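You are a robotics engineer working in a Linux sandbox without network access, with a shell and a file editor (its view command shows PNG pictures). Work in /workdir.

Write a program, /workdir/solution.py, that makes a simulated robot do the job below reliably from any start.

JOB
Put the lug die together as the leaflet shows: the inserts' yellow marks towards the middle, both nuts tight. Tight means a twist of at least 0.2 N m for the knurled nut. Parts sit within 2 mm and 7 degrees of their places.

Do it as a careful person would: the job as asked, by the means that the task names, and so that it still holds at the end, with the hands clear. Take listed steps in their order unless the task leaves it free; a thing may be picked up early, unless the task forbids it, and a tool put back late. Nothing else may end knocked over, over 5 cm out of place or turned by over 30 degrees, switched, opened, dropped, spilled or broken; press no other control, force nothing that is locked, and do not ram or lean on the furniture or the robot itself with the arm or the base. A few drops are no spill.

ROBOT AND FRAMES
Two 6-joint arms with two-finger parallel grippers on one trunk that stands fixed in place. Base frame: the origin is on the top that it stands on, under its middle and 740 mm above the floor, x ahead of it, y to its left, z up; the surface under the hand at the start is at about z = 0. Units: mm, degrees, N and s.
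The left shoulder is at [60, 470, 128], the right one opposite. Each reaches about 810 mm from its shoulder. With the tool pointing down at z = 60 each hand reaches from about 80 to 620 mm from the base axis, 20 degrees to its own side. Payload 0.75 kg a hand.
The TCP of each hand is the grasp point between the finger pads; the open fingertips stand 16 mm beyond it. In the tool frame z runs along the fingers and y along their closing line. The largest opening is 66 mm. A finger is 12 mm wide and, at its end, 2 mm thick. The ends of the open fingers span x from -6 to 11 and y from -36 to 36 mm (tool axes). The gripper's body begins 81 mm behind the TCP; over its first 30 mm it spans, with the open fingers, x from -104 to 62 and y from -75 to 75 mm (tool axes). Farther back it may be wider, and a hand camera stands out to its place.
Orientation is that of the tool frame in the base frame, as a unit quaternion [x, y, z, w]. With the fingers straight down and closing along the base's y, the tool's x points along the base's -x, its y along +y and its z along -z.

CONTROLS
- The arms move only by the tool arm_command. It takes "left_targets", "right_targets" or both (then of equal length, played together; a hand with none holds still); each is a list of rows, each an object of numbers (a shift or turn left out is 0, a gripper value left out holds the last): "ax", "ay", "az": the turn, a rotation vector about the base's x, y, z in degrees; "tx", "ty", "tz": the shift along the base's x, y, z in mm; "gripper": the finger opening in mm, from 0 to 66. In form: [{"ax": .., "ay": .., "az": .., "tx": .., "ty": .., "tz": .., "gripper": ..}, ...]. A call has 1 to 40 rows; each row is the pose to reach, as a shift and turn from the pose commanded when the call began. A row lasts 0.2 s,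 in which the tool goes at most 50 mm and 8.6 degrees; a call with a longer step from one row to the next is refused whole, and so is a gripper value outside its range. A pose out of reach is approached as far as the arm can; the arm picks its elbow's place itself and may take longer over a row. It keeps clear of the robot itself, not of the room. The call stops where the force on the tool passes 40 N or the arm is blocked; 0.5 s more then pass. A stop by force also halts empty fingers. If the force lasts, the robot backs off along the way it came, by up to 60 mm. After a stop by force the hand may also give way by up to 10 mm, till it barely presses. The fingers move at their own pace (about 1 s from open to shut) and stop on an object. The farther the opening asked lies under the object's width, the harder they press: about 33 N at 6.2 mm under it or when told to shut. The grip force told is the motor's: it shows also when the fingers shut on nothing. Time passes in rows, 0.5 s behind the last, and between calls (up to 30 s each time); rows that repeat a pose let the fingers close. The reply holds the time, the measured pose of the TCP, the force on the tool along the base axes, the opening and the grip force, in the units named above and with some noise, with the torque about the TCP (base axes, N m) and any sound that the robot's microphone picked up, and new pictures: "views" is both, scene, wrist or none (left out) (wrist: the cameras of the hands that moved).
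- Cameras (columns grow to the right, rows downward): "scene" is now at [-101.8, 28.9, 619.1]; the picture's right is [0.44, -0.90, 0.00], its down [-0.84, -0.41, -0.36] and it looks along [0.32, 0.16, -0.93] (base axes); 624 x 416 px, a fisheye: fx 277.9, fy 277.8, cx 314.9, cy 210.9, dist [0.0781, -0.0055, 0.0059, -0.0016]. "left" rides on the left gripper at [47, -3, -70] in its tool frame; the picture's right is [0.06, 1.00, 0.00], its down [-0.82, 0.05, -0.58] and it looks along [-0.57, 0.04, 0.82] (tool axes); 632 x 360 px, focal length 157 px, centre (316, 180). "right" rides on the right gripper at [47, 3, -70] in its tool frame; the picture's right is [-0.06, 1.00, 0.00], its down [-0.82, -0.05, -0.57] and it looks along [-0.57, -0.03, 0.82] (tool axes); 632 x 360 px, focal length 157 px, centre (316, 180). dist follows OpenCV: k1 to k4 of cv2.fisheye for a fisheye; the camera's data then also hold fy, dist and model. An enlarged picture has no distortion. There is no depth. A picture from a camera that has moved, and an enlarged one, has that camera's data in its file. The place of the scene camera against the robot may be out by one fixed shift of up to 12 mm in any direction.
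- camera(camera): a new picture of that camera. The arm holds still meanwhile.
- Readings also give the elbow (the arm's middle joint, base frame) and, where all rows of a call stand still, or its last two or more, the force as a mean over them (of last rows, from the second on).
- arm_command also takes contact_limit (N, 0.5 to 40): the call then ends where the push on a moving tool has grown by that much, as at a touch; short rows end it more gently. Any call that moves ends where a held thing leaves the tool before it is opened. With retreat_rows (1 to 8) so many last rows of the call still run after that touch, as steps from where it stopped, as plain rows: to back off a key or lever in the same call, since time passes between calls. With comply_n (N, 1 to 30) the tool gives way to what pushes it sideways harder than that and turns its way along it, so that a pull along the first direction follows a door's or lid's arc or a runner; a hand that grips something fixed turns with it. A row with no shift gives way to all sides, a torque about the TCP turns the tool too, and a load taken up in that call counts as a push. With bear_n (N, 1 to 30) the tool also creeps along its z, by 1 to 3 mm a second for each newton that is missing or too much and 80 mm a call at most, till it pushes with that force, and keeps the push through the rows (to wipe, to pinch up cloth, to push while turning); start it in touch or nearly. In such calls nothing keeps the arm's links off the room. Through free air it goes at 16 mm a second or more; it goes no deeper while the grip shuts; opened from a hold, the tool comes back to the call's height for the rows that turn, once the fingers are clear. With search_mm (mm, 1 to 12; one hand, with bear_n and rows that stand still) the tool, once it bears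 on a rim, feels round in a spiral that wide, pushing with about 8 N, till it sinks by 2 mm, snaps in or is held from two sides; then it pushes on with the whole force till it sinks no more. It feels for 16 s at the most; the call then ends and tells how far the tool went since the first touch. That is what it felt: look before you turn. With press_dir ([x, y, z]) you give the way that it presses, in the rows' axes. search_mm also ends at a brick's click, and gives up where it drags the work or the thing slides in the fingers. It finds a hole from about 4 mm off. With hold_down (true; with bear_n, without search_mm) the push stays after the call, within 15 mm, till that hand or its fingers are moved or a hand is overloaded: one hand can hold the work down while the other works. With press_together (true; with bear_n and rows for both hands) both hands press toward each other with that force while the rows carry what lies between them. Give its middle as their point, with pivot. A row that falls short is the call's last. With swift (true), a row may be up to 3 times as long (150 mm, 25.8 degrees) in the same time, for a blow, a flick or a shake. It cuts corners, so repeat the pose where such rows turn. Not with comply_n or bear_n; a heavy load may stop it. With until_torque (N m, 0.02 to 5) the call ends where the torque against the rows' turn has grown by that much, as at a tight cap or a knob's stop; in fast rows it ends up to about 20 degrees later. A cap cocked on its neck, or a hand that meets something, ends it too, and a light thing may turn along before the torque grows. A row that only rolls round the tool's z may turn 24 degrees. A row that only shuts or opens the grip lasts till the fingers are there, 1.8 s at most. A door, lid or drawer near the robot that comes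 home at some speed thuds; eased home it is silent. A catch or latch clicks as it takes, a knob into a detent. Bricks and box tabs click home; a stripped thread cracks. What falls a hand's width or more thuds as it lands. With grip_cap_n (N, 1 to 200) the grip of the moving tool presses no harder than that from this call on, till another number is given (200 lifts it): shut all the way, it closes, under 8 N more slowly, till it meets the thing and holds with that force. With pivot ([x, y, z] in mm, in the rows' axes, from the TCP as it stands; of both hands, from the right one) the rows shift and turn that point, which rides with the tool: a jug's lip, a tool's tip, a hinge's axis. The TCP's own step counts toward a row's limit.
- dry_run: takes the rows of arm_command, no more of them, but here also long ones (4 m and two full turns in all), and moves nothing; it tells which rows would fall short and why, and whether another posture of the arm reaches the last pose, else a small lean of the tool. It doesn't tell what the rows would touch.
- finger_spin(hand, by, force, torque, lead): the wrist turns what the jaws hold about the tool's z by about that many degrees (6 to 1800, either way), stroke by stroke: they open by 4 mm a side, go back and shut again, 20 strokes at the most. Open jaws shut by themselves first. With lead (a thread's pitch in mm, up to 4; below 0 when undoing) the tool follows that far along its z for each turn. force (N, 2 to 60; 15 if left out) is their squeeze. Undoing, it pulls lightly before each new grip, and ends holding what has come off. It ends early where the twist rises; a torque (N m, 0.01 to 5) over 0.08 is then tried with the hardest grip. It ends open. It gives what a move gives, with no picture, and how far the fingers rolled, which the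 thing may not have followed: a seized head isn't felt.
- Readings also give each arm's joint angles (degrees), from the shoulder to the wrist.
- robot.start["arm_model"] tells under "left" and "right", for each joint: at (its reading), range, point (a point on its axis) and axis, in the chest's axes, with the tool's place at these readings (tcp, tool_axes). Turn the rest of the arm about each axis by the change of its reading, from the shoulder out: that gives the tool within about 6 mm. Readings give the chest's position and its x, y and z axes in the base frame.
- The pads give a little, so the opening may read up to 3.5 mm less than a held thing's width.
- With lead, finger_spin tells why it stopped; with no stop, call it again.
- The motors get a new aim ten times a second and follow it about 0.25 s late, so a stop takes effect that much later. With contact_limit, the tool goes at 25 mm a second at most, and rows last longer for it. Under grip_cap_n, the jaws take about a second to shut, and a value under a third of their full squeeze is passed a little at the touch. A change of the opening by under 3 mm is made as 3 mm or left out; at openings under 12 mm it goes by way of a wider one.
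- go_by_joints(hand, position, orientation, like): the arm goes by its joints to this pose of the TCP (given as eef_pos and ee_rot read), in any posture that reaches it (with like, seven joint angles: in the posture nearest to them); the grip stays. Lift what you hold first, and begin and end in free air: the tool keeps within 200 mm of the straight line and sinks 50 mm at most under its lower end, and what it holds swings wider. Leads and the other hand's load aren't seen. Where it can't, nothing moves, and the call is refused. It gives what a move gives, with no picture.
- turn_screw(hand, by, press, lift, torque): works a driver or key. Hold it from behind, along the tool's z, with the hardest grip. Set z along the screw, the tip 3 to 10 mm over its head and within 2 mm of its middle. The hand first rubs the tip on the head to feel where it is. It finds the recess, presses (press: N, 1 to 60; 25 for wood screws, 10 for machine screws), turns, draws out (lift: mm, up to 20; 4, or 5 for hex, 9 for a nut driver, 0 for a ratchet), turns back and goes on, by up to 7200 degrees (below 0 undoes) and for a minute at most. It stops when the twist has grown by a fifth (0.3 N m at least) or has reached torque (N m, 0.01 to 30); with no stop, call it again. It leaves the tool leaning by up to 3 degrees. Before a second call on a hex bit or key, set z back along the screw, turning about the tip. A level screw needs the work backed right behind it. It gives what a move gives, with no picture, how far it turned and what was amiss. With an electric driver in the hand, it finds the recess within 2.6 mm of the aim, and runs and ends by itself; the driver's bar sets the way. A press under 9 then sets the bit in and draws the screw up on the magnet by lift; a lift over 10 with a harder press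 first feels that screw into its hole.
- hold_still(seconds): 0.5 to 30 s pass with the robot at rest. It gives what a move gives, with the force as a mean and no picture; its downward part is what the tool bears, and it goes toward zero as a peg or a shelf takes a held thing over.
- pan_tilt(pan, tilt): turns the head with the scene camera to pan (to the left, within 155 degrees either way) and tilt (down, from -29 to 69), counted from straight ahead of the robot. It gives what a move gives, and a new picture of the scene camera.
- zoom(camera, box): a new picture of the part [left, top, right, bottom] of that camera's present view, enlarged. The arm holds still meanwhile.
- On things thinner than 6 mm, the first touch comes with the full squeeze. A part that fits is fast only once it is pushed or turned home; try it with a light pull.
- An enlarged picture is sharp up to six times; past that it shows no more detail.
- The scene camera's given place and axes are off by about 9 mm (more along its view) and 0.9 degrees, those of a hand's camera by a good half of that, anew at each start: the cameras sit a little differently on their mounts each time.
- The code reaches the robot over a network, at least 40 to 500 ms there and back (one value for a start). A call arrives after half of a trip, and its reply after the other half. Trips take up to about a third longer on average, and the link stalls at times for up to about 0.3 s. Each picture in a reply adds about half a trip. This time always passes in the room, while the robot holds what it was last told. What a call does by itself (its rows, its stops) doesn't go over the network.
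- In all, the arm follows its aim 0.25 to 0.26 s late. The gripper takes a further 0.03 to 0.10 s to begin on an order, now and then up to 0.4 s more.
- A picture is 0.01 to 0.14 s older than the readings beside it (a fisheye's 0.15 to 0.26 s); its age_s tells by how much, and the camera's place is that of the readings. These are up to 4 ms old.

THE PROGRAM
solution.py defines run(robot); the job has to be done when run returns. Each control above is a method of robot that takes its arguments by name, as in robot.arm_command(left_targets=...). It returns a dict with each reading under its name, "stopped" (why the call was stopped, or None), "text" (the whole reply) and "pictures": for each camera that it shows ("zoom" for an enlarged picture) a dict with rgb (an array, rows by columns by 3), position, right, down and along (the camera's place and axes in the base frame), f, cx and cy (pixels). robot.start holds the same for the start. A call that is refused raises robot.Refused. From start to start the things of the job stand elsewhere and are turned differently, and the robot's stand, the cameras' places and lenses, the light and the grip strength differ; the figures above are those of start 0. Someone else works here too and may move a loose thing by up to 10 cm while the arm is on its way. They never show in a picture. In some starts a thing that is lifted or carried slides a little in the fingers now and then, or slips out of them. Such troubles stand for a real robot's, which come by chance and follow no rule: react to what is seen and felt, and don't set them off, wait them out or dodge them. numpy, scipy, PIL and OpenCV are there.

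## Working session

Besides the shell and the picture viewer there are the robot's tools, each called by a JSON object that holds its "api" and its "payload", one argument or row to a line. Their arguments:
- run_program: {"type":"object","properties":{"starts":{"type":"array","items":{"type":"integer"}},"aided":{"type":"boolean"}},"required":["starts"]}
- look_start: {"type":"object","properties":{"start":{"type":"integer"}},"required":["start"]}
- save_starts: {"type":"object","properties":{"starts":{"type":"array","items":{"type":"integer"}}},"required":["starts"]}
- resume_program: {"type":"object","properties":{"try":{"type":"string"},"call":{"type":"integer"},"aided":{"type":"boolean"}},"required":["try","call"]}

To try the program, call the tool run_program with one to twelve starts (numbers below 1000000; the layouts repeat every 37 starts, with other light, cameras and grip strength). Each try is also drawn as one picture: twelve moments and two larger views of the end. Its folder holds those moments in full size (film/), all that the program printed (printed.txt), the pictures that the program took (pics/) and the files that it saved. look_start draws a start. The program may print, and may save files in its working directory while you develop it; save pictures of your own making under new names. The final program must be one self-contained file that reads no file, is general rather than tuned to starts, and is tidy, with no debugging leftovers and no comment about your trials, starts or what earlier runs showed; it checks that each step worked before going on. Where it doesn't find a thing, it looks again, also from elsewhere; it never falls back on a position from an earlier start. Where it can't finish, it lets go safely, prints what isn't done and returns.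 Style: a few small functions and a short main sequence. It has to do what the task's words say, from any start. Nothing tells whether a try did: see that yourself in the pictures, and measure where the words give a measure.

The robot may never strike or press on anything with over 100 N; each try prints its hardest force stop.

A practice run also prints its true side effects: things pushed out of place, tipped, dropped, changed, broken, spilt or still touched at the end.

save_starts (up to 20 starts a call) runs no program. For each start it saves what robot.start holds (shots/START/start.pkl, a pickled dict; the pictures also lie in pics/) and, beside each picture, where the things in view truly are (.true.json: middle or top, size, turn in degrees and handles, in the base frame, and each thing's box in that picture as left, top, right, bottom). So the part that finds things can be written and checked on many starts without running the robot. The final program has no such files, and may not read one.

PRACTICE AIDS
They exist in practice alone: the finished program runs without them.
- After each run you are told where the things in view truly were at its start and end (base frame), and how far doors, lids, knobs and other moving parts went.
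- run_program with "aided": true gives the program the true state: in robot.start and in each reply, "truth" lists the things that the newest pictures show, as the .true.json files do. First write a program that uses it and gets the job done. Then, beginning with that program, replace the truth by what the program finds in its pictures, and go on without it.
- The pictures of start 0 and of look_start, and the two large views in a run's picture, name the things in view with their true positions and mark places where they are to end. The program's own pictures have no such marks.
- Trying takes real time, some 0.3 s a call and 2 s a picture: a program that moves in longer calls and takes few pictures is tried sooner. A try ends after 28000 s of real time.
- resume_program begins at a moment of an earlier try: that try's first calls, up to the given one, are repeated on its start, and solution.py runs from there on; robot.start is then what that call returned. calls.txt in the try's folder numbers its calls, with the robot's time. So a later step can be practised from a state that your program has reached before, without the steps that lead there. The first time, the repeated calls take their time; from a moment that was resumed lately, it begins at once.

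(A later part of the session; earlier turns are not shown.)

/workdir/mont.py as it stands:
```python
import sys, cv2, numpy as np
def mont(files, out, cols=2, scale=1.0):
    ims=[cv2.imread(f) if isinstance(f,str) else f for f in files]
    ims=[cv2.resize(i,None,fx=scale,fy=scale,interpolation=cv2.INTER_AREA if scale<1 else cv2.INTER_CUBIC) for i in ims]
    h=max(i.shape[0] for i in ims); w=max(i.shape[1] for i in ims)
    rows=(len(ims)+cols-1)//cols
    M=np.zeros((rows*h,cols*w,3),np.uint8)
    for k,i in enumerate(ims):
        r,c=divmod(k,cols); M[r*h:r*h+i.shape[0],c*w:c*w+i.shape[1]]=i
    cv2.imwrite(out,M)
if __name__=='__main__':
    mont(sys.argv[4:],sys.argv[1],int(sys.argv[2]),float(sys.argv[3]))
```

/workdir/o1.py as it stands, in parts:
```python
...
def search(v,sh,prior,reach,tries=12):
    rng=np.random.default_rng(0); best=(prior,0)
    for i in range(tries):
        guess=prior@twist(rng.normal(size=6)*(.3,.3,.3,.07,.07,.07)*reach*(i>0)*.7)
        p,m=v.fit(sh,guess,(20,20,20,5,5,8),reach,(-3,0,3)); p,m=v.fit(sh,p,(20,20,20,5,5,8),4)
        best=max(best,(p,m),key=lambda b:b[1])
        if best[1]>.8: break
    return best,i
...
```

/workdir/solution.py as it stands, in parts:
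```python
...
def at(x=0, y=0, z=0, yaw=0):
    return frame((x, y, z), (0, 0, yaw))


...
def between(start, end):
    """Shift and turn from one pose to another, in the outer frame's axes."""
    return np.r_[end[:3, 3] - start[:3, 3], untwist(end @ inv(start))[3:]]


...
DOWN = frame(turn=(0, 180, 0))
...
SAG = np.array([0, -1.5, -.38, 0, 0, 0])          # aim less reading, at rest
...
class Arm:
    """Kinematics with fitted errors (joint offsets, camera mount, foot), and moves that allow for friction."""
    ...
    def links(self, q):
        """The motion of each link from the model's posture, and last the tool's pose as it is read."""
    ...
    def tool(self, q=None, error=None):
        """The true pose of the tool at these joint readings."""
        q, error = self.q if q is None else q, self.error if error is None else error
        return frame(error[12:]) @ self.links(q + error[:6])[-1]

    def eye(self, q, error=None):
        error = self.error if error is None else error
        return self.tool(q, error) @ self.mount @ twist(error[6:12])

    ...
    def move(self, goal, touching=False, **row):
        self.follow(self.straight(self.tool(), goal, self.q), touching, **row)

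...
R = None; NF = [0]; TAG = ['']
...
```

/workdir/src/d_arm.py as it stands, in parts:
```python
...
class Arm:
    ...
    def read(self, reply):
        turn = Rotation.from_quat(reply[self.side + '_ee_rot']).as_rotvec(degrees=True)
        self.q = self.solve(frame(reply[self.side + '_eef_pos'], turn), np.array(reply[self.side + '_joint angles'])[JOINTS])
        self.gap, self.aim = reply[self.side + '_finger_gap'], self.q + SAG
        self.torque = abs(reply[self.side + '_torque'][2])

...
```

```bash
cd /workdir && cat src/c_vision.py src/z_dev.py
```

```text
# ---------------------------------------------------------------- fitting shapes to pictures

def camera_pose(picture):
    pose = frame(picture['position'])
    u, _, v = np.linalg.svd(np.c_[picture['right'], picture['down'], picture['along']])
    pose[:3, :3] = u @ v
    return pose


class View:
    """A pinhole picture, its camera's pose, and the (shape, pose) pairs that may block the sight."""

    def __init__(self, picture, pose, blockers=()):
        self.rgb, self.f, self.pose, self.blockers = picture['rgb'], picture['f'], pose, list(blockers)
        self.centre = np.array([picture['cx'], picture['cy']]) - .5
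        self.gradients = {}

    def project(self, points):
        local = apply(inv(self.pose), points)
        return local[..., :2] / np.maximum(local[..., 2:], 1e-3) * self.f + self.centre

    def ray(self, pixel):
        ray = self.pose[:3, :3] @ np.r_[(pixel - self.centre) / self.f, 1]
        return ray / norm(ray)

    def ground(self, pixel, z):
        ray = self.ray(pixel)
        return self.pose[:3, 3] + ray * (z - self.pose[2, 3]) / ray[2]

    def contrast(self, pixels, normals, blur):
        """Edge strength across each normal, at a row of pixels for each."""
        if blur not in self.gradients:
            image = cv2.GaussianBlur(np.log(self.rgb.astype('f4') + 30), (0, 0), blur)
            self.gradients[blur] = [cv2.Sobel(image, cv2.CV_32F, *d, scale=5 * blur) for d in ((1, 0), (0, 1))]
        gx, gy = (cv2.remap(g, pixels.astype('f4'), None, cv2.INTER_LINEAR) for g in self.gradients[blur])
        nx, ny = normals.T.astype('f4')[..., None, None]
        return np.maximum(norm(gx * nx + gy * ny, axis=2) - .7 * norm(gx * ny - gy * nx, axis=2), 0)

    def visible(self, shape, pose):
        """The shape's edge points that show, with their pixels and the edges' normals there."""
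        eye = self.pose[:3, 3]
        edges = shape.outline(apply(inv(pose), eye))
        pixels = self.project(apply(pose, edges[:, :3]))
        keep = ((pixels > 3) & (pixels < np.array(self.rgb.shape[1::-1]) - 4)).all(1)
        for other, place in [(shape, pose), *self.blockers]:
            keep[keep] = ~other.hides(apply(inv(place) @ pose, edges[keep, :3]), apply(inv(place), eye))
        edges, pixels = edges[keep], pixels[keep]
        along = self.project(apply(pose, edges[:, :3] + .1 * edges[:, 3:])) - pixels
        return edges[:, :3], pixels, along[:, ::-1] * (1, -1) / (norm(along, axis=1, keepdims=True) + 1e-9)

    def nearest_edges(self, pixels, normals, reach):
        """For each pixel, the offset along its normal to an edge of the picture, and a weight."""
        t = np.linspace(-reach, reach, 2 * int(min(reach * 1.5, 20)) + 1)
        g = self.contrast(pixels[:, None] + t[:, None] * normals[:, None], normals, 1.0 if reach < 7 else 1.5)
        peak = (g[:, 1:-1] >= g[:, :-2]) & (g[:, 1:-1] > g[:, 2:])
        k = np.argmax(peak * g[:, 1:-1] / (g[:, 1:-1] + 2.5) * np.exp(-1.5 * (t[1:-1] / reach) ** 2), 1)
        i = np.arange(len(k))
        a, b, c = g[i, k], g[i, k + 1], g[i, k + 2]
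        offset = t[k + 1] + (t[1] - t[0]) * np.clip((a - c) / np.minimum(2 * (a - 2 * b + c), -1e-6), -.5, .5)
        return offset, peak[i, k] * np.clip((b - .4) / 2, 0, 1)

    def sweep(self, shape, pose, reach, yaws=(0,)):
        """Slides the shape over the picture by up to reach mm; gives the pose that meets most edges."""
        eye = self.pose[:3, 3]
        span = reach * self.f / apply(inv(self.pose), pose[:3, 3])[2]
        blur = max(1.5, round(span / 16))
        slides = np.array(list(product(np.arange(-span, span + .1, blur), repeat=2)))
        slides = slides[norm(slides, axis=1) <= span]
        best, found = -1, pose
        for yaw in yaws:
            _, pixels, normals = self.visible(shape, pose @ at(yaw=yaw))
            if len(pixels) < 5:
                continue
            thin = slice(None, None, max(1, len(pixels) // 150))
            g = self.contrast(pixels[thin, None] + slides, normals[thin], blur)
            score = (g / (g + 2.5)).mean(0) * (1 - .15 * (norm(slides, axis=1) / span) ** 2)
            if score.max() > best:
                middle = pixels.mean(0)
                swing = np.degrees(np.cross(self.ray(middle), self.ray(middle + slides[score.argmax()])))
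                best, found = score.max(), frame(eye, swing) @ frame(-eye) @ pose @ at(yaw=yaw)
        return found

    def fit(self, shape, prior, sigma, reach=0, yaws=(0,)):
        """The shape's pose near a prior (sigma: its doubt in the shape's axes), and the share of edges met."""
        pose = self.sweep(shape, prior, reach, yaws) if reach else prior
        belief = np.diag(1 / np.square(sigma))
        grain = max(1, self.f / norm(pose[:3, 3] - self.pose[:3, 3]) / 4.5)
        for span in np.array([12, 8, 6, 4, 3, 3]) * grain:
            points, pixels, normals = self.visible(shape, pose)
            if len(points) < 5:
                return prior, 0.0
            offset, weight = self.nearest_edges(pixels, normals, span)
            slope = np.stack([((self.project(apply(pose @ twist(d * .01), points)) - pixels) * normals).sum(1) * 100
                              for d in np.eye(6)], 1)
            pull, step = belief @ untwist(inv(pose) @ prior), np.zeros(6)
            for scale in (span / 2, span / 3, span / 4, span / 4):
                w = weight / (1 + ((offset - slope @ step) / max(scale, .8 * grain)) ** 2) / max(2.5, span / 2 / grain) ** 2
                step = np.linalg.solve(slope.T @ (slope * w[:, None]) + belief, slope.T @ (w * offset) + pull)
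            pose = pose @ twist(step)
        return pose, np.mean(weight * (np.abs(offset - slope @ step) < 1.5 * grain))

    def find(self, shape, prior, sigma, reach, enough):
        """Fits from guesses scattered round the prior until enough of the edges are met."""
        scatter, best = np.random.default_rng(0), (prior, 0.0)
        for attempt in range(12):
            guess = prior @ twist(scatter.normal(size=6) * sigma * .5 * (attempt > 0))
            pose, _ = self.fit(shape, guess, sigma, reach, np.linspace(-.6, .6, 3) * sigma[5])
            best = max(best, self.fit(shape, pose, sigma, 3), key=lambda fit: fit[1])
            if best[1] > enough:
                break
        return best


# ---------------------------------------------------------------- mapping the table with the head camera

MAP_SCALE, MAP_FAR, MAP_NEAR, MAP_SIDE = 1.5, 660, -120, 500
ON_MAT = (20, 20, .05, .02, .02, 10)


def fisheye_pixel(picture, point):
    local = apply(inv(camera_pose(picture)), point)
    angle = np.arctan2(norm(local[:2]), local[2])
    angle *= 1 + sum(k * angle ** (2 * i + 2) for i, k in enumerate(picture['dist']))
    return np.array([picture['cx'], picture['cy']]) + picture['f'] * angle * local[:2] / norm(local[:2])


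def photograph_table(robot):
    """Enlarged pictures of the head camera, joined into one that looks straight down."""
    whole = robot.pan_tilt(pan=0, tilt=64)['pictures']['scene']
    tiles = []
    for x, y in product((20, 230, 480), (-340, -110, 110, 350)):
        u, v = fisheye_pixel(whole, (x, y, 0)).astype(int).tolist()
        tiles.append(robot.zoom(camera='scene', box=[u - 53, v - 53, u + 53, v + 53])['pictures']['zoom'])
    return join_tiles(tiles)


def join_tiles(tiles):
    x, y, z = tiles[0]['position']
    rgb = np.zeros((int((MAP_FAR - MAP_NEAR) * MAP_SCALE), int(2 * MAP_SIDE * MAP_SCALE), 3), 'u1')
    view = View(dict(rgb=rgb, f=z * MAP_SCALE, cx=(MAP_SIDE - y) * MAP_SCALE, cy=(MAP_FAR - x) * MAP_SCALE),
                at(x, y, z, 90) @ DOWN)
    square = corners(0, 300, 300, 250)
    for tile in tiles:
        source = View(tile, camera_pose(tile))
        warp = cv2.getPerspectiveTransform(source.project(square).astype('f4'), view.project(square).astype('f4'))
        cv2.warpPerspective(tile['rgb'], warp, rgb.shape[1::-1], rgb, cv2.INTER_LINEAR, cv2.BORDER_TRANSPARENT)
    return view


def warmth_of(view):
    """Log of red over blue, counted from the mat's."""
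    logs = np.log(cv2.GaussianBlur(view.rgb.astype('f4'), (0, 0), 1) + 8)
    warmth = logs[..., 0] - logs[..., 2]
    return (warmth - np.median(warmth[::8, ::8])) * view.rgb.any(2)


def blank(warmth, view, shape, pose, margin=2):
    hull = cv2.convexHull(view.project(apply(pose, shape.points())).astype('i4'))
    cv2.fillConvexPoly(warmth, hull, 0)
    cv2.polylines(warmth, [hull], True, 0, int(2 * margin * MAP_SCALE))


def find_leaflet(view, warmth):
    """The pose of the leaflet's foot: the near side of the one patch that is wider than any part."""
    wide = cv2.morphologyEx((warmth > .3).astype('u1'), cv2.MORPH_OPEN, np.ones((160, 160), 'u1'))
    wide[view.project((200, 0, 0))[1].astype(int):] = 0
    hull = cv2.approxPolyDP(cv2.convexHull(cv2.findNonZero(wide)), 8, True)[:, 0] if wide.any() else []
    points = [view.ground(pixel, 0) for pixel in hull]
    sides = [sorted((points[i - 1], b), key=lambda p: p[1]) for i, b in enumerate(points) if norm(points[i - 1] - b) > 300]
    if not sides:
        raise Trouble('the leaflet is not in sight')
    a, b = min(sides, key=lambda side: side[0][0] + side[1][0])
    guess = at(*(a + b) / 2, np.degrees(np.arctan2(a[0] - b[0], b[1] - a[1])))
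    return level(view.fit(LEAFLET_RIM, guess, (20, 60, .05, .02, .02, 5), 70, range(-4, 5, 2))[0])


def likely_places(view, warmth, kind):
    """Poses, best first, at which a patch of the kind's size and colour shows."""
    length, width, z = kind.face
    shrink = int(np.clip(width / 8, 1, 4))
    scale = view.f / (view.pose[2, 3] - z) / shrink
    patch = cv2.resize(((warmth > kind.tone[0]) & (warmth < kind.tone[1])).astype('f4'), None,
                       fx=1 / shrink, fy=1 / shrink, interpolation=cv2.INTER_AREA)
    half = int((np.hypot(length, width) / 2 + 6 + length / 25) * scale)
    v, u = np.mgrid[-half:half + 1, -half:half + 1] / scale
    yaws = [0] if kind.turns is ROUND else range(0, 180, 6)
    scores = []
    for a in np.radians(yaws):
        out = np.hypot(u, v) - width / 2 if kind.turns is ROUND else np.maximum(
            np.abs(v * np.cos(a) + u * np.sin(a)) - length / 2, np.abs(u * np.cos(a) - v * np.sin(a)) - width / 2)
        inside, around = out < 0, np.abs(out - 3.5 - length / 25) < 2
        scores.append(cv2.filter2D(patch, -1, (inside / inside.sum() - around / around.sum()).astype('f4')))
    best, which = np.max(scores, 0), np.argmax(scores, 0)
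    for _ in range(kind.count + 4):
        _, score, _, (u, v) = cv2.minMaxLoc(best)
        if score < .5:
            return
        yield at(*view.ground((np.array([u, v]) + .5) * shrink - .5, z)[:2], 0, yaws[which[v, u]]), score
        cv2.circle(best, (u, v), int(max(width, 14) * .8 * scale), 0, -1)


def find_parts(view, warmth, name, count):
    """Up to count parts of this kind; what is found is blanked out of the warmth picture."""
    kind, fits, found = KINDS[name], [], []
    yaws = (0,) if kind.turns is ROUND else (-4, -2, 0, 2, 4)
    for guess, score in likely_places(view, warmth, kind):
        for flip in (0, 180) if kind.turns is ONE_WAY else (0,):
            pose, met = view.fit(kind.shape, guess @ at(yaw=flip), ON_MAT, 3 + kind.face[0] / 10, yaws)
            fits.append((score + met, met, level(pose)))
    fits.sort(key=lambda fit: -fit[0])
    for total, met, pose in fits:
        apart = all(norm(pose[:3, 3] - thing.pose[:3, 3]) > max(kind.face[1], 10) for thing in found)
        if total > 1.42 and met > .55 and apart and len(found) < count:
            found.append(Thing(name, pose))
            blank(warmth, view, found[-1].shape, pose)
    return found


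def head_camera_error(view, things):
    """The correction that puts the large parts flat on the mat and the pole's foot at the origin."""
    large = [thing for thing in things if thing.kind.face[0] >= 100]
    spots = np.array([view.fit(thing.kind.shape, thing.pose, (20, 20, 20, 1, 1, 5))[0][:3, 3] for thing in large])
    rows = np.r_[np.c_[spots[:, :2], np.ones(len(spots))], np.diag([80, 80, .1])]
    slope_x, slope_y, height = np.linalg.lstsq(rows, np.r_[spots[:, 2], 0, 0, 0], rcond=None)[0]
    flatten = frame((0, 0, -height), np.degrees([-slope_y, slope_x, 0]))
    foot, met = view.fit(POLE_FOOT, inv(flatten), ON_MAT, 30)
    return frame(-apply(flatten, foot[:3, 3]) * (1, 1, 0) * (met > .4)) @ flatten


def follow_die(view, warmth, die):
    """Finds the partly built die again, near where it was."""
    for reach, yaws in ((4, (0,)), (110, range(-24, 25, 4))):
        pose, _ = view.fit(die.shape, die.pose, ON_MAT, reach, yaws)
        pose, met = view.fit(die.shape, pose, ON_MAT, 8, (-2, 0, 2))
        if met > .5:
            die.place = level(pose)
            blank(warmth, view, die.shape, die.pose)
            return die
    raise Trouble('the die is not in sight')


def read_table(view, die=None, taken=()):
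    """The leaflet's pose and the things on the mat; taken names the parts that are no longer there."""
    warmth = warmth_of(view)
    leaflet = find_leaflet(view, warmth)
    wall = cv2.morphologyEx((warmth > .3).astype('u1'), cv2.MORPH_OPEN, np.ones((1, 400), 'u1'))
    warmth[wall > 0] = 0
    blank(warmth, view, LEAFLET, leaflet, 6)
    for shape in ROBOT:
        blank(warmth, view, shape, at(), 4)
    things = [follow_die(view, warmth, die)] if die else []
    for name, kind in KINDS.items():
        count = kind.count - [*taken, die and die.name].count(name)
        if kind.face and count > 0:
            things += find_parts(view, warmth, name, count)
    return leaflet, things



# ================================================================ development hooks
import os, pickle, sys, time, traceback, json
np.set_printoptions(precision=2, suppress=True, linewidth=200)
class Rec:
    def __init__(s, robot):
        s.r, s.start, s.Refused, s.n, s.log, s.last, s.real = robot, robot.start, robot.Refused, 0, [], {}, 0
    def __getattr__(s, name):
        f = getattr(s.r, name)
        def g(**k):
            t = time.time(); o = f(**k); s.n += 1; s.real += time.time() - t; s.last.update(o)
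            if 'sound' in o.get('text', '') or o.get('stopped') and 'search_mm' not in k:
                P('  !!', name, o.get('stopped'), [l for l in o['text'].split('\n') if 'sound' in l])
            if 'truth' in o and o.get('pictures'): s.truth = o['truth']
            if s.n % 50 == 0: pickle.dump(s.log, open('log.pkl', 'wb'))
            s.log.append((s.n, name, k, {a: b for a, b in o.items() if a not in ('pictures', 'text')}))
            return o
        return g
R = None; NF = [0]; TAG = ['']
def P(*a):
    with open('dev.txt', 'a') as f: print(f'[{R.n}]', *a, file=f)
def draw(view, items):
    im = view.rgb[..., ::-1].copy()
    for k, (shape, T) in enumerate(items):
        for p in view.visible(shape, T)[1]: cv2.circle(im, tuple(np.round(p * 8).astype(int).tolist()), 4, [(255, 0, 255), (0, 255, 0)][k], -1, cv2.LINE_AA, 3)
    return im
_fit = View.fit; HOLD = []
def fit(s, shape, prior, sigma, reach=0, yaws=(0,)):
    pose, met = _fit(s, shape, prior, sigma, reach, yaws)
    if s.rgb.shape[0] < 400:
        who = sys._getframe(1).f_code.co_name
        if who == 'check_hold':
            HOLD.append((met, s, shape, prior, sigma, pose)); return pose, met
        NF[0] += 1; name = f'fits/{R.n:04d}_{NF[0]:03d}_{who}'
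        os.makedirs('fits', exist_ok=True); cv2.imwrite(name + '.jpg', draw(s, [(shape, pose)]))
        if who != 'find': P(f'  fit {NF[0]} {who} met {met:.2f} n {len(s.visible(shape, pose)[0])} f {s.f:.0f}', untwist(inv(prior) @ pose))
        pickle.dump((R.n, s.f, s.centre, s.pose, [(b.__dict__, p) for b, p in s.blockers], shape.__dict__, prior, sigma, reach, yaws, pose, met), open(name + '.pkl', 'wb'))
        cv2.imwrite(f'fits/{R.n:04d}.png', s.rgb[..., ::-1])
    return pose, met
View.fit = fit
def wrap(owner, name, after=None, before=None):
    f = getattr(owner, name) if owner else globals()[name]
    def g(*a, **k):
        n = R.n
        if before: before(*a, **k)
        o = f(*a, **k)
        if after: after(o, R.n - n, *a, **k)
        return o
    setattr(owner, name, g) if owner else globals().__setitem__(name, g)
def miss(arm, goal):
    p = arm.load[1][:3, 3] if arm.load else np.array((PAD, 0, TIP))
    return np.r_[apply(arm.tool(), p) - apply(goal, p), between(goal, arm.tool())[3:]]
wrap(Arm, 'settle', lambda o, n, arm, goal, tol, *a: P(f'  settle {tol} in {n}', miss(arm, goal)))
wrap(None, 'sink', lambda o, n, arm, goal: P(f'  sink {o:.2f} in {n}', miss(arm, goal), 'F', R.last[arm.side + '_wrist_force']))
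wrap(None, 'feel', lambda o, n, arm, goal: P(f'  feel {o:.2f}', miss(arm, goal), R.last['time_s'], str(R.last['stopped'])[30:90], [l[-20:] for l in R.last['text'].split('\n') if 'touch' in l]))
wrap(Arm, 'grip', lambda o, n, arm, gap: P('  grip', gap, '->', arm.gap))
wrap(Arm, 'learn', lambda o, n, arm, s, p: len(s) > 7 and P('  learn', arm.error, 'rms %.2f' % arm.misfit(arm.error, s, p)[:-15].std()))
wrap(Cell, 'pick', None, lambda c, arm, part, grasp, source: P('PICK', arm.side, part.name, untwist(source)[[0, 1, 5]], 'lean %.0f' % np.degrees(np.arcsin(grasp[0, 2])), 'q', arm.joints(source @ grasp).round()))
wrap(Cell, 'put_in', None, lambda c, arm, seat, turn: P('PUT', seat.name, seat.place[:3, 3], 'turn %.0f' % untwist(turn)[5]))
wrap(Cell, 'survey', lambda o, n, c: P('SURVEY', len(c.things), [(t.name[:3], *untwist(t.pose)[[0, 1, 5]].round().astype(int).tolist()) for t in c.things]))
def held_note(o, n, cell, arm):
    met, s, shape, prior, sigma, pose = HOLD[0]; got = arm.tool() @ arm.load[1]
    best = max(HOLD, key=lambda h: h[0]); chosen = min(HOLD, key=lambda h: norm(h[5] - got)); NF[0] += 1; name = f'fits/{R.n:04d}_{NF[0]:03d}_hold'
    P(f'  hold {NF[0]} met {met:.2f} best {best[0]:.2f}', 'SLID' if chosen is not HOLD[0] else '', untwist(inv(prior) @ got), 'gap', arm.gap)
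    cv2.imwrite(name + '.jpg', draw(s, [(shape, got)])); cv2.imwrite(f'fits/{R.n:04d}.png', s.rgb[..., ::-1])
    pickle.dump((R.n, s.f, s.centre, s.pose, [(b.__dict__, p) for b, p in s.blockers], shape.__dict__, prior, sigma, 0, (0,), got, met), open(name + '.pkl', 'wb'))
    HOLD.clear()
wrap(Cell, 'check_hold', held_note)
wrap(Arm, 'roll', lambda o, n, arm, *a, **k: P('  roll %.0f T %.2f' % (arm.q[5], arm.torque), apply(arm.tool(), (0, 0, TIP))))
wrap(Cell, 'check_seat', None, lambda *a: P('CHECK'))
wrap(Cell, 'recover', None, lambda *a: P('RECOVER'))
def noisy(name):
    f = getattr(Cell, name)
    def g(*a):
        try: return f(*a)
        except Exception as e: P('TROUBLE', name, type(e).__name__, str(e)[:200]); raise
    setattr(Cell, name, g)
for name in ('fill', 'tighten', 'calibrate', 'recover', 'survey'): noisy(name)
_pt = photograph_table
def photograph_table(robot):
    view = _pt(robot); cv2.imwrite(f'map{R.n:04d}.png', view.rgb[..., ::-1]); pickle.dump((view.f, view.centre, view.pose), open(f'map{R.n:04d}.pkl', 'wb')); return view
def save(cell, seats, k):
    start = {a: b for a, b in cell.robot.start.items()}
    robot = cell.robot; cell.robot = None
    for a in cell.arms: a.robot = None
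    import io
    class Pk(pickle.Pickler):
        def persistent_id(s, o):
            if isinstance(o, Kind): return ('kind', next(n for n in KINDS if KINDS[n] is o))
            if isinstance(o, type) and o.__name__ in ('Cell', 'Arm', 'Thing', 'Seat', 'Shape'): return ('cls', o.__name__)
    with open(f'state{k:02d}.pkl', 'wb') as f: Pk(f).dump((cell, seats, k, robot.start, R.n))
    cell.robot = robot
    for a in cell.arms: a.robot = robot
def restore(path):
    class Up(pickle.Unpickler):
        def persistent_load(s, p): return KINDS[p[1]] if p[0] == 'kind' else globals()[p[1]]
    cell, seats, k, R.start, R.n = Up(open(path, 'rb')).load()
    cell.robot = R
    for a in cell.arms: a.robot = R
    for seat, new in zip(seats, leaflet_steps()): seat.place, seat.gate, seat.leeway = new.place, new.gate, new.leeway
    return cell, seats, k
def run(robot):
    global R
    R = Rec(robot); t0 = time.time()
    try:
        if 'experiment' in globals(): experiment(R); pickle.dump(R.log, open('log.pkl', 'wb')); return
        if RESUME: cell, seats, first = restore(RESUME)
        else:
            cell, seats, first = Cell(R), leaflet_steps(), 0
            cell.attempt(cell.survey)
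            for arm in cell.arms if LAST else (): cell.attempt(cell.calibrate, arm)
        steps = [(cell.fill, seat) for seat in seats] + [(cell.tighten, seat) for seat in seats[-2:]]
        for k in range(first, min(LAST, len(steps))):
            save(cell, seats, k); P(f'===== STEP {k} {steps[k][1].name} real {time.time() - t0:.0f} robot {R.real:.0f} sim {R.last.get("time_s")}')
            cell.attempt(*steps[k])
        save(cell, seats, LAST); P('end of steps'); cell.park()
    except Exception:
        P(traceback.format_exc()[-700:]); print(traceback.format_exc()[-200:])
    pickle.dump(R.log, open('log.pkl', 'wb'))
```

```bash
cd /workdir && cat ed.py off.py tr.py mk.sh; ls; ls runs | tail -30
```

```text
def rep(path, old, new, count=1):
    s = open(path).read()
    assert s.count(old) >= 1, (path, old)
    assert count != 1 or s.count(old) == 1, ('many', path, old)
    open(path, 'w').write(s.replace(old, new))
def sub(path, start, end, new):
    s = open(path).read(); a = s.index(start); b = s.index(end, a + 1) if end else len(s)
    open(path, 'w').write(s[:a] + new + s[b:])
A, B, C, D, E, Z = ['/workdir/src/' + n + '.py' for n in ('a_geometry', 'b_parts', 'c_vision', 'd_arm', 'e_job', 'z_dev')]
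import sys,time,pickle,glob,os
for f in sorted(glob.glob('/workdir/src/[a-e]_*.py')): exec(open(f).read())
from mont import mont
np.set_printoptions(precision=2,suppress=True,linewidth=200)
def mk(d):
    s=Shape(); s.__dict__.update(d); return s
def getfit(f):
    n,ff,c,pose,bl,sh,prior,sigma,reach,yaws,out,met=pickle.load(open(f,'rb'))
    v=View(dict(rgb=cv2.imread(os.path.dirname(f)+f'/{n:04d}.png')[...,::-1].copy(),f=ff,cx=c[0]+.5,cy=c[1]+.5),pose,[(mk(b),p) for b,p in bl])
    return v,mk(sh),prior,sigma,reach,yaws,out,met,n
def draw(view, items, scale=1):
    im = cv2.resize(view.rgb[..., ::-1].copy(),None,fx=scale,fy=scale,interpolation=cv2.INTER_CUBIC)
    for k, (shape, T) in enumerate(items):
        for p in view.visible(shape, T)[1]: cv2.circle(im, tuple(np.round(((p+.5)*scale-.5) * 8).astype(int).tolist()), 4, [(255, 0, 255), (0, 255, 0)][k%2], -1, cv2.LINE_AA, 3)
    return im
class FakeRobot:
    def __init__(s,start): s.start=start
def start_of(run):
    return pickle.load(open(f'/workdir/shots/{int(run.split("start")[1])}/start.pkl','rb'))
def load_state(path):
    class Up(pickle.Unpickler):
        def persistent_load(s, p): return KINDS[p[1]] if p[0] == 'kind' else globals()[p[1]]
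    cell, seats, k, start, n = Up(open(path, 'rb')).load(); cell.robot = FakeRobot(start)
    for a in cell.arms: a.robot = cell.robot
    return cell, seats, k, n
def trace(run, a, b, side, point=(PAD,0,TIP)):
    cell=load_state(sorted(glob.glob(f'runs/{run}/state*.pkl'))[-1])[0]; arm=cell.arms[side=='right']; T0=None
    for n,name,k,o in pickle.load(open(f'runs/{run}/log.pkl','rb')):
        if a<=n<=b and side+'_eef_pos' in o:
            arm.read(o); T=arm.tool(); T0=T if T0 is None else T0
            rows=k.get(side+'_targets',[{}]); last=np.array([rows[-1].get(x,0) for x in ('tx','ty','tz')])
            print(n,'%.1f'%o['time_s'],len(rows),last,'p',apply(T,point),'rot',between(T0,T)[3:],'F',o[side+'_wrist_force'],o[side+'_finger_gap'])
from off import *
import re
NAMES={'rail':'spacer rail','spring':'return spring','insert':'cavity insert','nut':'knurled nut'}
def truths(run):
    return {n:o['truth'] for n,name,k,o in pickle.load(open(f'runs/{run}/log.pkl','rb')) if o.get('truth')}
def things(t):
    if isinstance(t,dict): t=t.get('things',t)
    return t
def seated(run):
    T=truths(run); L=open(f'runs/{run}/dev.txt').read().split('\n'); seats=leaflet_steps(); seats+=seats[-2:]; base=None; out=[]
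    for i,l in enumerate(L):
        m=re.search(r'STEP (\d+)',l)
        if m: k=int(m[1]); feels=0; aims=0
        feels_=('  feel' in l); 
        if feels_: feels+=1
        if '  hold' in l: aims+=1
        if 'CHECK' in l:
            g=next((x for x in L[i:i+5] if 'locate_guest' in x),None)
            if not g: continue
            n=int(g[1:g.index(']')]); th=things(T.get(n,[]))
            b=[t for m in sorted(T) if m<=n for t in things(T[m]) if t['name']=='die base'][-1]
            B=at(*b['centre'][:2],0,b['yaw']); s=seats[k]; best=None
            for flip in (0,180):
                pass
            c=[(t,apply(inv(B),t['centre'])) for t in th if t['name']==NAMES.get(s.name,s.name)]
            c=[(min(norm(p[:2]-f*s.place[:2,3]) for f in BOTH),t,p) for t,p in c]
            c=[x for x in c if x[0]<14]
            out.append((k,s.name,aims,feels,[(round(d,1),t['centre'][2],t['tilt']) for d,t,p in c],g[g.index('met'):]))
    return out
if __name__=='__main__':
    for run in sys.argv[2:]:
        for r in seated(run):
            if re.search(sys.argv[1],r[1]): print(run[4:],*r)
#!/bin/bash
# usage: mk.sh LAST [RESUME_STATE]
cd /workdir; cat src/[a-e]_*.py src/z_dev.py > solution.py
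echo "LAST = ${1:-99}" >> solution.py; echo "RESUME = '${2:+/workdir/runs/$2}'" >> solution.py
python3 -c "import ast;ast.parse(open('solution.py').read())" && wc -l solution.py
__pycache__
baseT.pkl
cal.pkl
dev.py
ed.py
fr.py
geo.py
id1.py
id2.py
kin.py
m1.py
m2.py
m3.py
m4.py
m5.py
m6.py
m7.py
mk.sh
mont.py
o1.pkl
o1.py
o2.py
o3.py
o4.py
o5.py
off.py
pics
plot.py
runs
s1.py
s2.py
s3.py
s4.py
s5.py
shots
solution.py
src
src_023
start0
t1.py
t2.py
t3.py
t4.py
tr.py
v
vis.py
010_start7
010_start8
010_start9
011_start3
012_start3
012_start4
013_start4
014_start4
015_start3
015_start4
016_start4
017_start4
018_start4
019_start4
020_start4
021_start4
022_start4
023_start4
024_start0
024_start1
024_start10
024_start12
024_start19
024_start2
024_start3
024_start5
024_start6
024_start7
024_start8
024_start9
```

```bash
cd /workdir && cat > an1.py <<'EOF'
import re,glob,numpy as np
rows={}
for run in sorted(glob.glob('runs/024_*')):
    L=open(run+'/dev.txt').read().split('\n'); name=None
    for i,l in enumerate(L):
        m=re.search(r'STEP \d+ ([a-z ]+) real',l)
        if m: name=m[1]
        if 'settle 0.45' in l and i+1<len(L) and 'sink' in L[i+1]:
            v=np.array(re.findall(r'-?\d+\.\d*',l[l.rindex('['):]),float)
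            s=L[i+1]; h=float(s.split()[2]); w=np.array(re.findall(r'-?\d+\.\d*',s[s.index('[',3):s.index(' F ')]),float)
            rows.setdefault(name,[]).append((np.hypot(*v[:2]),np.hypot(*w[:2]),h))
for n,r in rows.items():
    print(n,len(r)); print('   in :',' '.join('%.1f/%.1f'%x[:2] for x in sorted(r) if x[2]<3.5)); print('   out:',' '.join('%.1f/%.1f(%.0f)'%x for x in sorted(r) if x[2]>=3.5))
EOF
python3 an1.py; grep -H SLID runs/024_*/dev.txt | cut -c10-130
```

```text
rail 24
   in : 0.3/1.7 0.4/1.0 0.7/1.4 0.8/0.8 1.0/2.1 1.3/0.9
   out: 0.1/2.9(47) 0.1/1.3(68) 0.1/2.6(69) 0.3/0.8(34) 0.3/0.9(48) 0.4/1.1(50) 0.4/1.0(48) 0.4/1.4(48) 0.6/0.8(48) 0.7/0.7(48) 0.7/1.7(49) 0.9/1.7(68) 1.0/1.1(50) 1.0/1.0(48) 1.0/2.1(48) 1.1/1.6(47) 1.3/0.3(48) 1.9/0.7(48)
ejector plate 12
   in : 0.2/0.9 0.4/0.6 0.4/0.8 0.6/1.0 0.6/1.1 1.0/1.1 1.5/0.5 1.8/1.1
   out: 0.1/1.7(34) 0.4/0.9(34) 1.4/2.6(34) 2.5/3.8(34)
ejector pin 49
   in : 0.1/1.5 0.1/1.1 0.1/2.3 0.1/2.0 0.1/1.2 0.1/1.1 0.2/1.1 0.2/5.4 0.3/0.6 0.3/0.7 0.3/2.3 0.3/1.0 0.3/1.9 0.3/1.5 0.3/1.3 0.3/1.1 0.4/1.6 0.4/2.6 0.4/0.9 0.4/0.9 0.4/1.3 0.5/1.7 0.5/0.6 0.5/1.1 0.6/1.2 0.7/1.6 0.7/1.2 0.8/0.6 0.9/1.5 0.9/1.6 1.5/1.2 1.8/0.6 2.0/2.9 2.2/2.5
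   out: 0.2/1.8(8) 0.3/3.6(7) 0.4/3.1(8) 0.4/1.4(7) 0.4/2.5(7) 0.6/0.8(7) 0.7/3.6(8) 0.7/2.3(7) 0.8/2.3(7) 0.9/2.0(7) 0.9/3.1(7) 0.9/0.4(5) 1.0/1.9(7) 1.1/1.9(8) 1.1/1.9(8)
spring 30
   in : 0.1/0.6 0.2/1.0 0.3/1.0 0.3/1.7 0.4/0.6 0.6/0.8 0.6/1.5 0.8/1.3 1.1/1.8 1.2/1.0 1.6/2.7
   out: 0.1/4.2(25) 0.1/0.7(7) 0.2/4.5(25) 0.2/1.4(11) 0.3/3.1(25) 0.3/2.6(24) 0.4/0.0(9) 0.4/1.6(15) 0.5/2.2(6) 0.5/2.1(9) 0.6/2.8(5) 0.6/1.2(9) 0.7/1.4(11) 0.8/3.9(25) 1.0/0.8(8) 1.3/3.5(25) 2.6/3.8(5) 6.9/8.0(9) 10.6/2.9(7)
holder plate 18
   in : 1.5/1.2
   out: 0.1/0.4(19) 0.2/2.5(35) 0.2/1.0(29) 0.2/2.2(34) 0.3/2.6(35) 0.3/0.7(19) 0.4/0.4(19) 0.4/0.2(19) 0.4/3.4(35) 0.6/1.1(35) 1.0/2.1(35) 1.0/0.9(20) 1.0/0.4(19) 1.1/1.9(34) 1.1/1.2(21) 1.1/1.2(18) 1.4/0.9(18)
runner block 1
   in : 0.5/1.2
   out: 
insert 2
   in : 0.3/1.2 0.4/1.6
   out: 
sprue cone 1
   in : 
   out: 1.3/2.2(8)
core pin 2
   in : 0.2/0.9 0.4/1.6
   out: 
washer 2
   in : 
   out: 0.4/0.4(8) 0.8/2.1(9)
nut 1
   in : 
   out: 0.2/3.0(5)
start0/dev.txt:[373]   hold 102 met 0.66 best 0.78 SLID [-1.02  0.09  1.18  0.16  2.02 -0.  ] gap 10.5
start0/dev.txt:[482]   hold 117 met 0.44 best 0.95 SLID [ 0.65 -0.03  0.1  -0.03 -6.22  0.07] gap 53.8
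start0/dev.txt:[502]   hold 119 met 0.43 best 0.95 SLID [ 1.92 -0.01 -0.4  -0.02 -6.75 -0.35] gap 53.8
start0/dev.txt:[536]   hold 121 met 0.38 best 0.92 SLID [ 0.42 -0.02 -0.27 -0.01 -7.34  0.12] gap 53.8
start0/dev.txt:[577]   hold 125 met 0.52 best 0.90 SLID [-0.66 -0.01 -2.09 -0.05 -5.48 -0.32] gap 53.8
start0/dev.txt:[638]   hold 129 met 0.67 best 0.94 SLID [-1.83  0.   -1.16 -0.07 -5.    0.48] gap 53.8
start0/dev.txt:[660]   hold 132 met 0.42 best 0.93 SLID [-1.81  0.08  0.99 -0.    6.17 -0.31] gap 53.8
start0/dev.txt:[699]   hold 138 met 0.48 best 0.94 SLID [-0.68 -0.   -0.47  0.02  6.42  0.14] gap 53.8
start19/dev.txt:[331]   hold 79 met 0.75 best 0.90 SLID [-0.16  0.23  4.8   0.19  1.54 -0.01] gap 2.5
start5/dev.txt:[503]   hold 89 met 0.34 best 0.49 SLID [-0.69  0.03  4.35  0.01  3.2  -0.01] gap 10.4
start5/dev.txt:[620]   hold 107 met 0.55 best 0.80 SLID [  4.79  -0.38   0.44  -0.41 -10.18  -0.01] gap 10.4
start7/dev.txt:[148]   hold 62 met 0.36 best 0.92 SLID [ 0.38  0.06 -4.44  0.07 -0.13 -0.3 ] gap 55.9
start7/dev.txt:[277]   hold 81 met 0.36 best 0.65 SLID [ 5.91 -0.15  0.82 -0.18 -9.69 -0.02] gap 2.6
start7/dev.txt:[402]   hold 108 met 0.79 best 0.91 SLID [ 0.97  0.22 -1.99  0.19 -0.65 -0.  ] gap 11.3
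start8/dev.txt:[395]   hold 139 met 0.57 best 0.71 SLID [ 1.47  0.04  1.39  0.07 -2.8   0.  ] gap 2.7
start9/dev.txt:[381]   hold 128 met 0.45 best 0.84 SLID [ 0.89 -0.25  4.15 -0.2  -0.81  0.  ] gap 11.1
start9/dev.txt:[651]   hold 178 met 0.33 best 0.92 SLID [-0.52 -0.15  3.12 -0.01 -3.14 -0.  ] gap 16.8
start9/dev.txt:[680]   hold 184 met 0.73 best 0.96 SLID [-0.65 -0.08  1.9  -0.   -2.75 -0.  ] gap 16.7
```

```bash
cd /workdir && cat id2.py | head -40; grep -n -A14 "STEP 4" runs/024_start0/dev.txt | cut -c1-170
```

```text
from id1 import *
def best(run,side):
    A=[d for d in data(run,side) if d['st']<585]; out=[]
    for sg in set(d['seg'] for d in A):
        D=[d for d in A if d['seg']==sg]
        if len(D)<60: continue
        x,v,tau,co,r=fitoff(D)
        for d in D: d['ul']=d['ul']+d['Ji']@x; d['u']=d['u']+d['Ji']@x
        out.append(D)
    return max(out,key=len)
if __name__=='__main__':
  ims=[]
  for run,side in (('024_start2','right'),('024_start6','right'),('024_start9','right')):
    D=[d for d in best(run,side) if d['rows']==3 and np.abs(d['ul']-d['u']).max()>.02 and d['gap']<45]
    ul=np.array([d['ul'] for d in D]); dq=np.array([d['q']-d['q0'] for d in D]); g=np.array([d['g'] for d in D]); ask=ul+dq
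    row=[]
    for j in (0,1,2,4):
        m=np.abs(dq[:,j])<(1,1.5,1.5,0,1.5)[j]; far=np.abs(g[:,1])>.42
        row.append(plot([(ask[m&far,j],dq[m&far,j]),(ask[m&~far,j],dq[m&~far,j])],f'{run[4:]} dq{j} vs lead-q0',lines=False,w=320,h=260))
    ims.append(np.hstack(row))
  cv2.imwrite('v/b.png',np.vstack(ims))
73:[248] ===== STEP 4 ejector pin real 530 robot 497 sim 504.5
74-[248] PICK right ejector pin [ 256.22 -239.65   58.07] lean 0 q [ 47.   2. 125.   3.  56.  -6.]
75-[252]   fit 78 locate met 0.85 n 413 f 573 [ 1.62 -0.66  0.23 -0.07 -0.04  0.27]
76-[252]   fit 79 locate_guest met 0.83 n 74 f 573 [-0.07  0.04  0.01 -0.16  0.03 -0.  ]
77-[253]   settle 1.5 in 1 [ 0.46 -0.17  0.73  0.09 -0.16 -0.14]
78-[257]   settle 1 in 4 [-0.53  0.24  0.39 -0.03 -0.03 -0.09]
79-[259]   settle 0.7 in 2 [ 0.12  0.5  -0.01  0.12 -0.06  0.2 ]
80-[260]   grip 0 -> 2.3
81-[261] PUT ejector pin [ 26.5 -13.   20. ] turn -120
82-[265]   hold 80 met 0.64 best 0.65  [-0.   -0.15 -0.12 -0.09 -0.11  0.  ] gap 2.3
83-[266]   fit 81 locate met 0.84 n 754 f 406 [ 0.21 -0.3   0.22 -0.03  0.06  0.04]
84-[266]   fit 82 locate_guest met 0.94 n 259 f 406 [-0.09  0.2  -0.    0.    0.   -0.23]
85-[273]   settle 0.45 in 6 [ 0.62  0.66  0.58  0.13  0.04 -0.02]
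86-[277]   sink 0.29 in 4 [ 0.81  1.33  0.29  0.44 -0.32 -0.02] F [1.6, 2.6, 5.7]
87-[279]   grip 14.0 -> 13.7
```

```bash
cd /workdir && cp -r src src_024 && cat > x1.py <<'EOF'
def experiment(R):
    arm = Arm(R, 'right'); out = []
    def raw(tag, rows):
        o = R.arm_command(right_targets=rows); arm.read(o)
        out.append((tag, arm.q.copy(), np.array(o['right_joint angles']), arm.tool(), o['right_wrist_force']))
    def joint_step(tag, dq, n=2):
        a = arm.q + SAG; s = between(arm.links(a)[-1], arm.links(a + dq)[-1])
        raw(tag, [dict(zip(('tx', 'ty', 'tz', 'ax', 'ay', 'az'), s.tolist()))] * n)
    arm.move(at(300, -120, 260, 30) @ DOWN); arm.move(at(300, -120, 220, 30) @ DOWN)
    for _ in range(6): raw('still', [{}] * 2)
    for _ in range(20): raw('down', [dict(tz=-1.5)] * 2)
    for j in (4, 0, 3):
        for s in (1, -1):
            for _ in range(12): joint_step(f'j{j}{s:+d}', np.eye(6)[j] * (.1 if j else .06) * s)
    for _ in range(15): joint_step('j1', np.eye(6)[1] * .15)
    for _ in range(6): raw('still', [{}] * 2)
    pickle.dump(out, open('x.pkl', 'wb'))
EOF
./mk.sh 0; cat x1.py >> solution.py
```

```text
1333 solution.py
```

{"api": "run_program", "payload": {
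  "starts": [4]
}}

```text
start 4: the program ran to its end; ended at 153 s after 121 calls; force stops 0; side effects: none; picture: runs/025_start4/film.png
truly, at the start (base frame, mm): die base middle [220.0, 13.0, 43.0], turned -81.0 degrees; spacer rail middle [306.0, 216.0, 17.0], turned 59.0 degrees; spacer rail middle [248.0, 359.0, 17.0], turned -153.0 degrees; ejector plate middle [349.0, 81.0, 5.0], turned 171.0 degrees; ejector pin middle [166.0, -231.0, 32.0], turned -73.0 degrees; ejector pin middle [176.0, -263.0, 32.0], turned -73.0 degrees; ejector pin middle [186.0, -294.0, 32.0], turned -73.0 degrees; ejector pin middle [196.0, -326.0, 32.0], turned -73.0 degrees; return spring middle [281.0, -136.0, 12.0], turned -18.0 degrees; return spring middle [520.0, -245.0, 12.0], turned -20.0 degrees; holder plate middle [413.0, 386.0, 7.0], turned 22.0 degrees; runner block middle [228.0, 270.0, 8.0], turned 119.0 degrees; cavity insert middle [178.0, 166.0, 8.0], turned -68.0 degrees; cavity insert middle [542.0, 289.0, 8.0], turned 141.0 degrees; sprue cone middle [309.0, -82.0, 15.0], turned 121.0 degrees; washer middle [298.0, -238.0, 15.0], turned -103.0 degrees
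truly, at the end (base frame, mm): die base middle [220.0, 13.0, 43.0], turned -81.0 degrees; spacer rail middle [306.0, 216.0, 17.0], turned 59.0 degrees; spacer rail middle [248.0, 359.0, 17.0], turned -153.0 degrees; ejector plate middle [349.0, 81.0, 5.0], turned 171.0 degrees; ejector pin middle [166.0, -231.0, 32.0], turned -73.0 degrees; ejector pin middle [176.0, -263.0, 32.0], turned -73.0 degrees; ejector pin middle [186.0, -294.0, 32.0], turned -73.0 degrees; ejector pin middle [196.0, -326.0, 32.0], turned -73.0 degrees; return spring middle [281.0, -136.0, 12.0], turned -18.0 degrees; holder plate middle [413.0, 386.0, 7.0], turned 22.0 degrees; runner block middle [228.0, 270.0, 8.0], turned 119.0 degrees; cavity insert middle [178.0, 166.0, 8.0], turned -68.0 degrees; cavity insert middle [542.0, 289.0, 8.0], turned 141.0 degrees; sprue cone middle [309.0, -82.0, 15.0], turned 121.0 degrees; washer middle [298.0, -238.0, 15.0], turned -103.0 degrees; washer middle [287.0, -286.0, 15.0], turned -103.0 degrees
```

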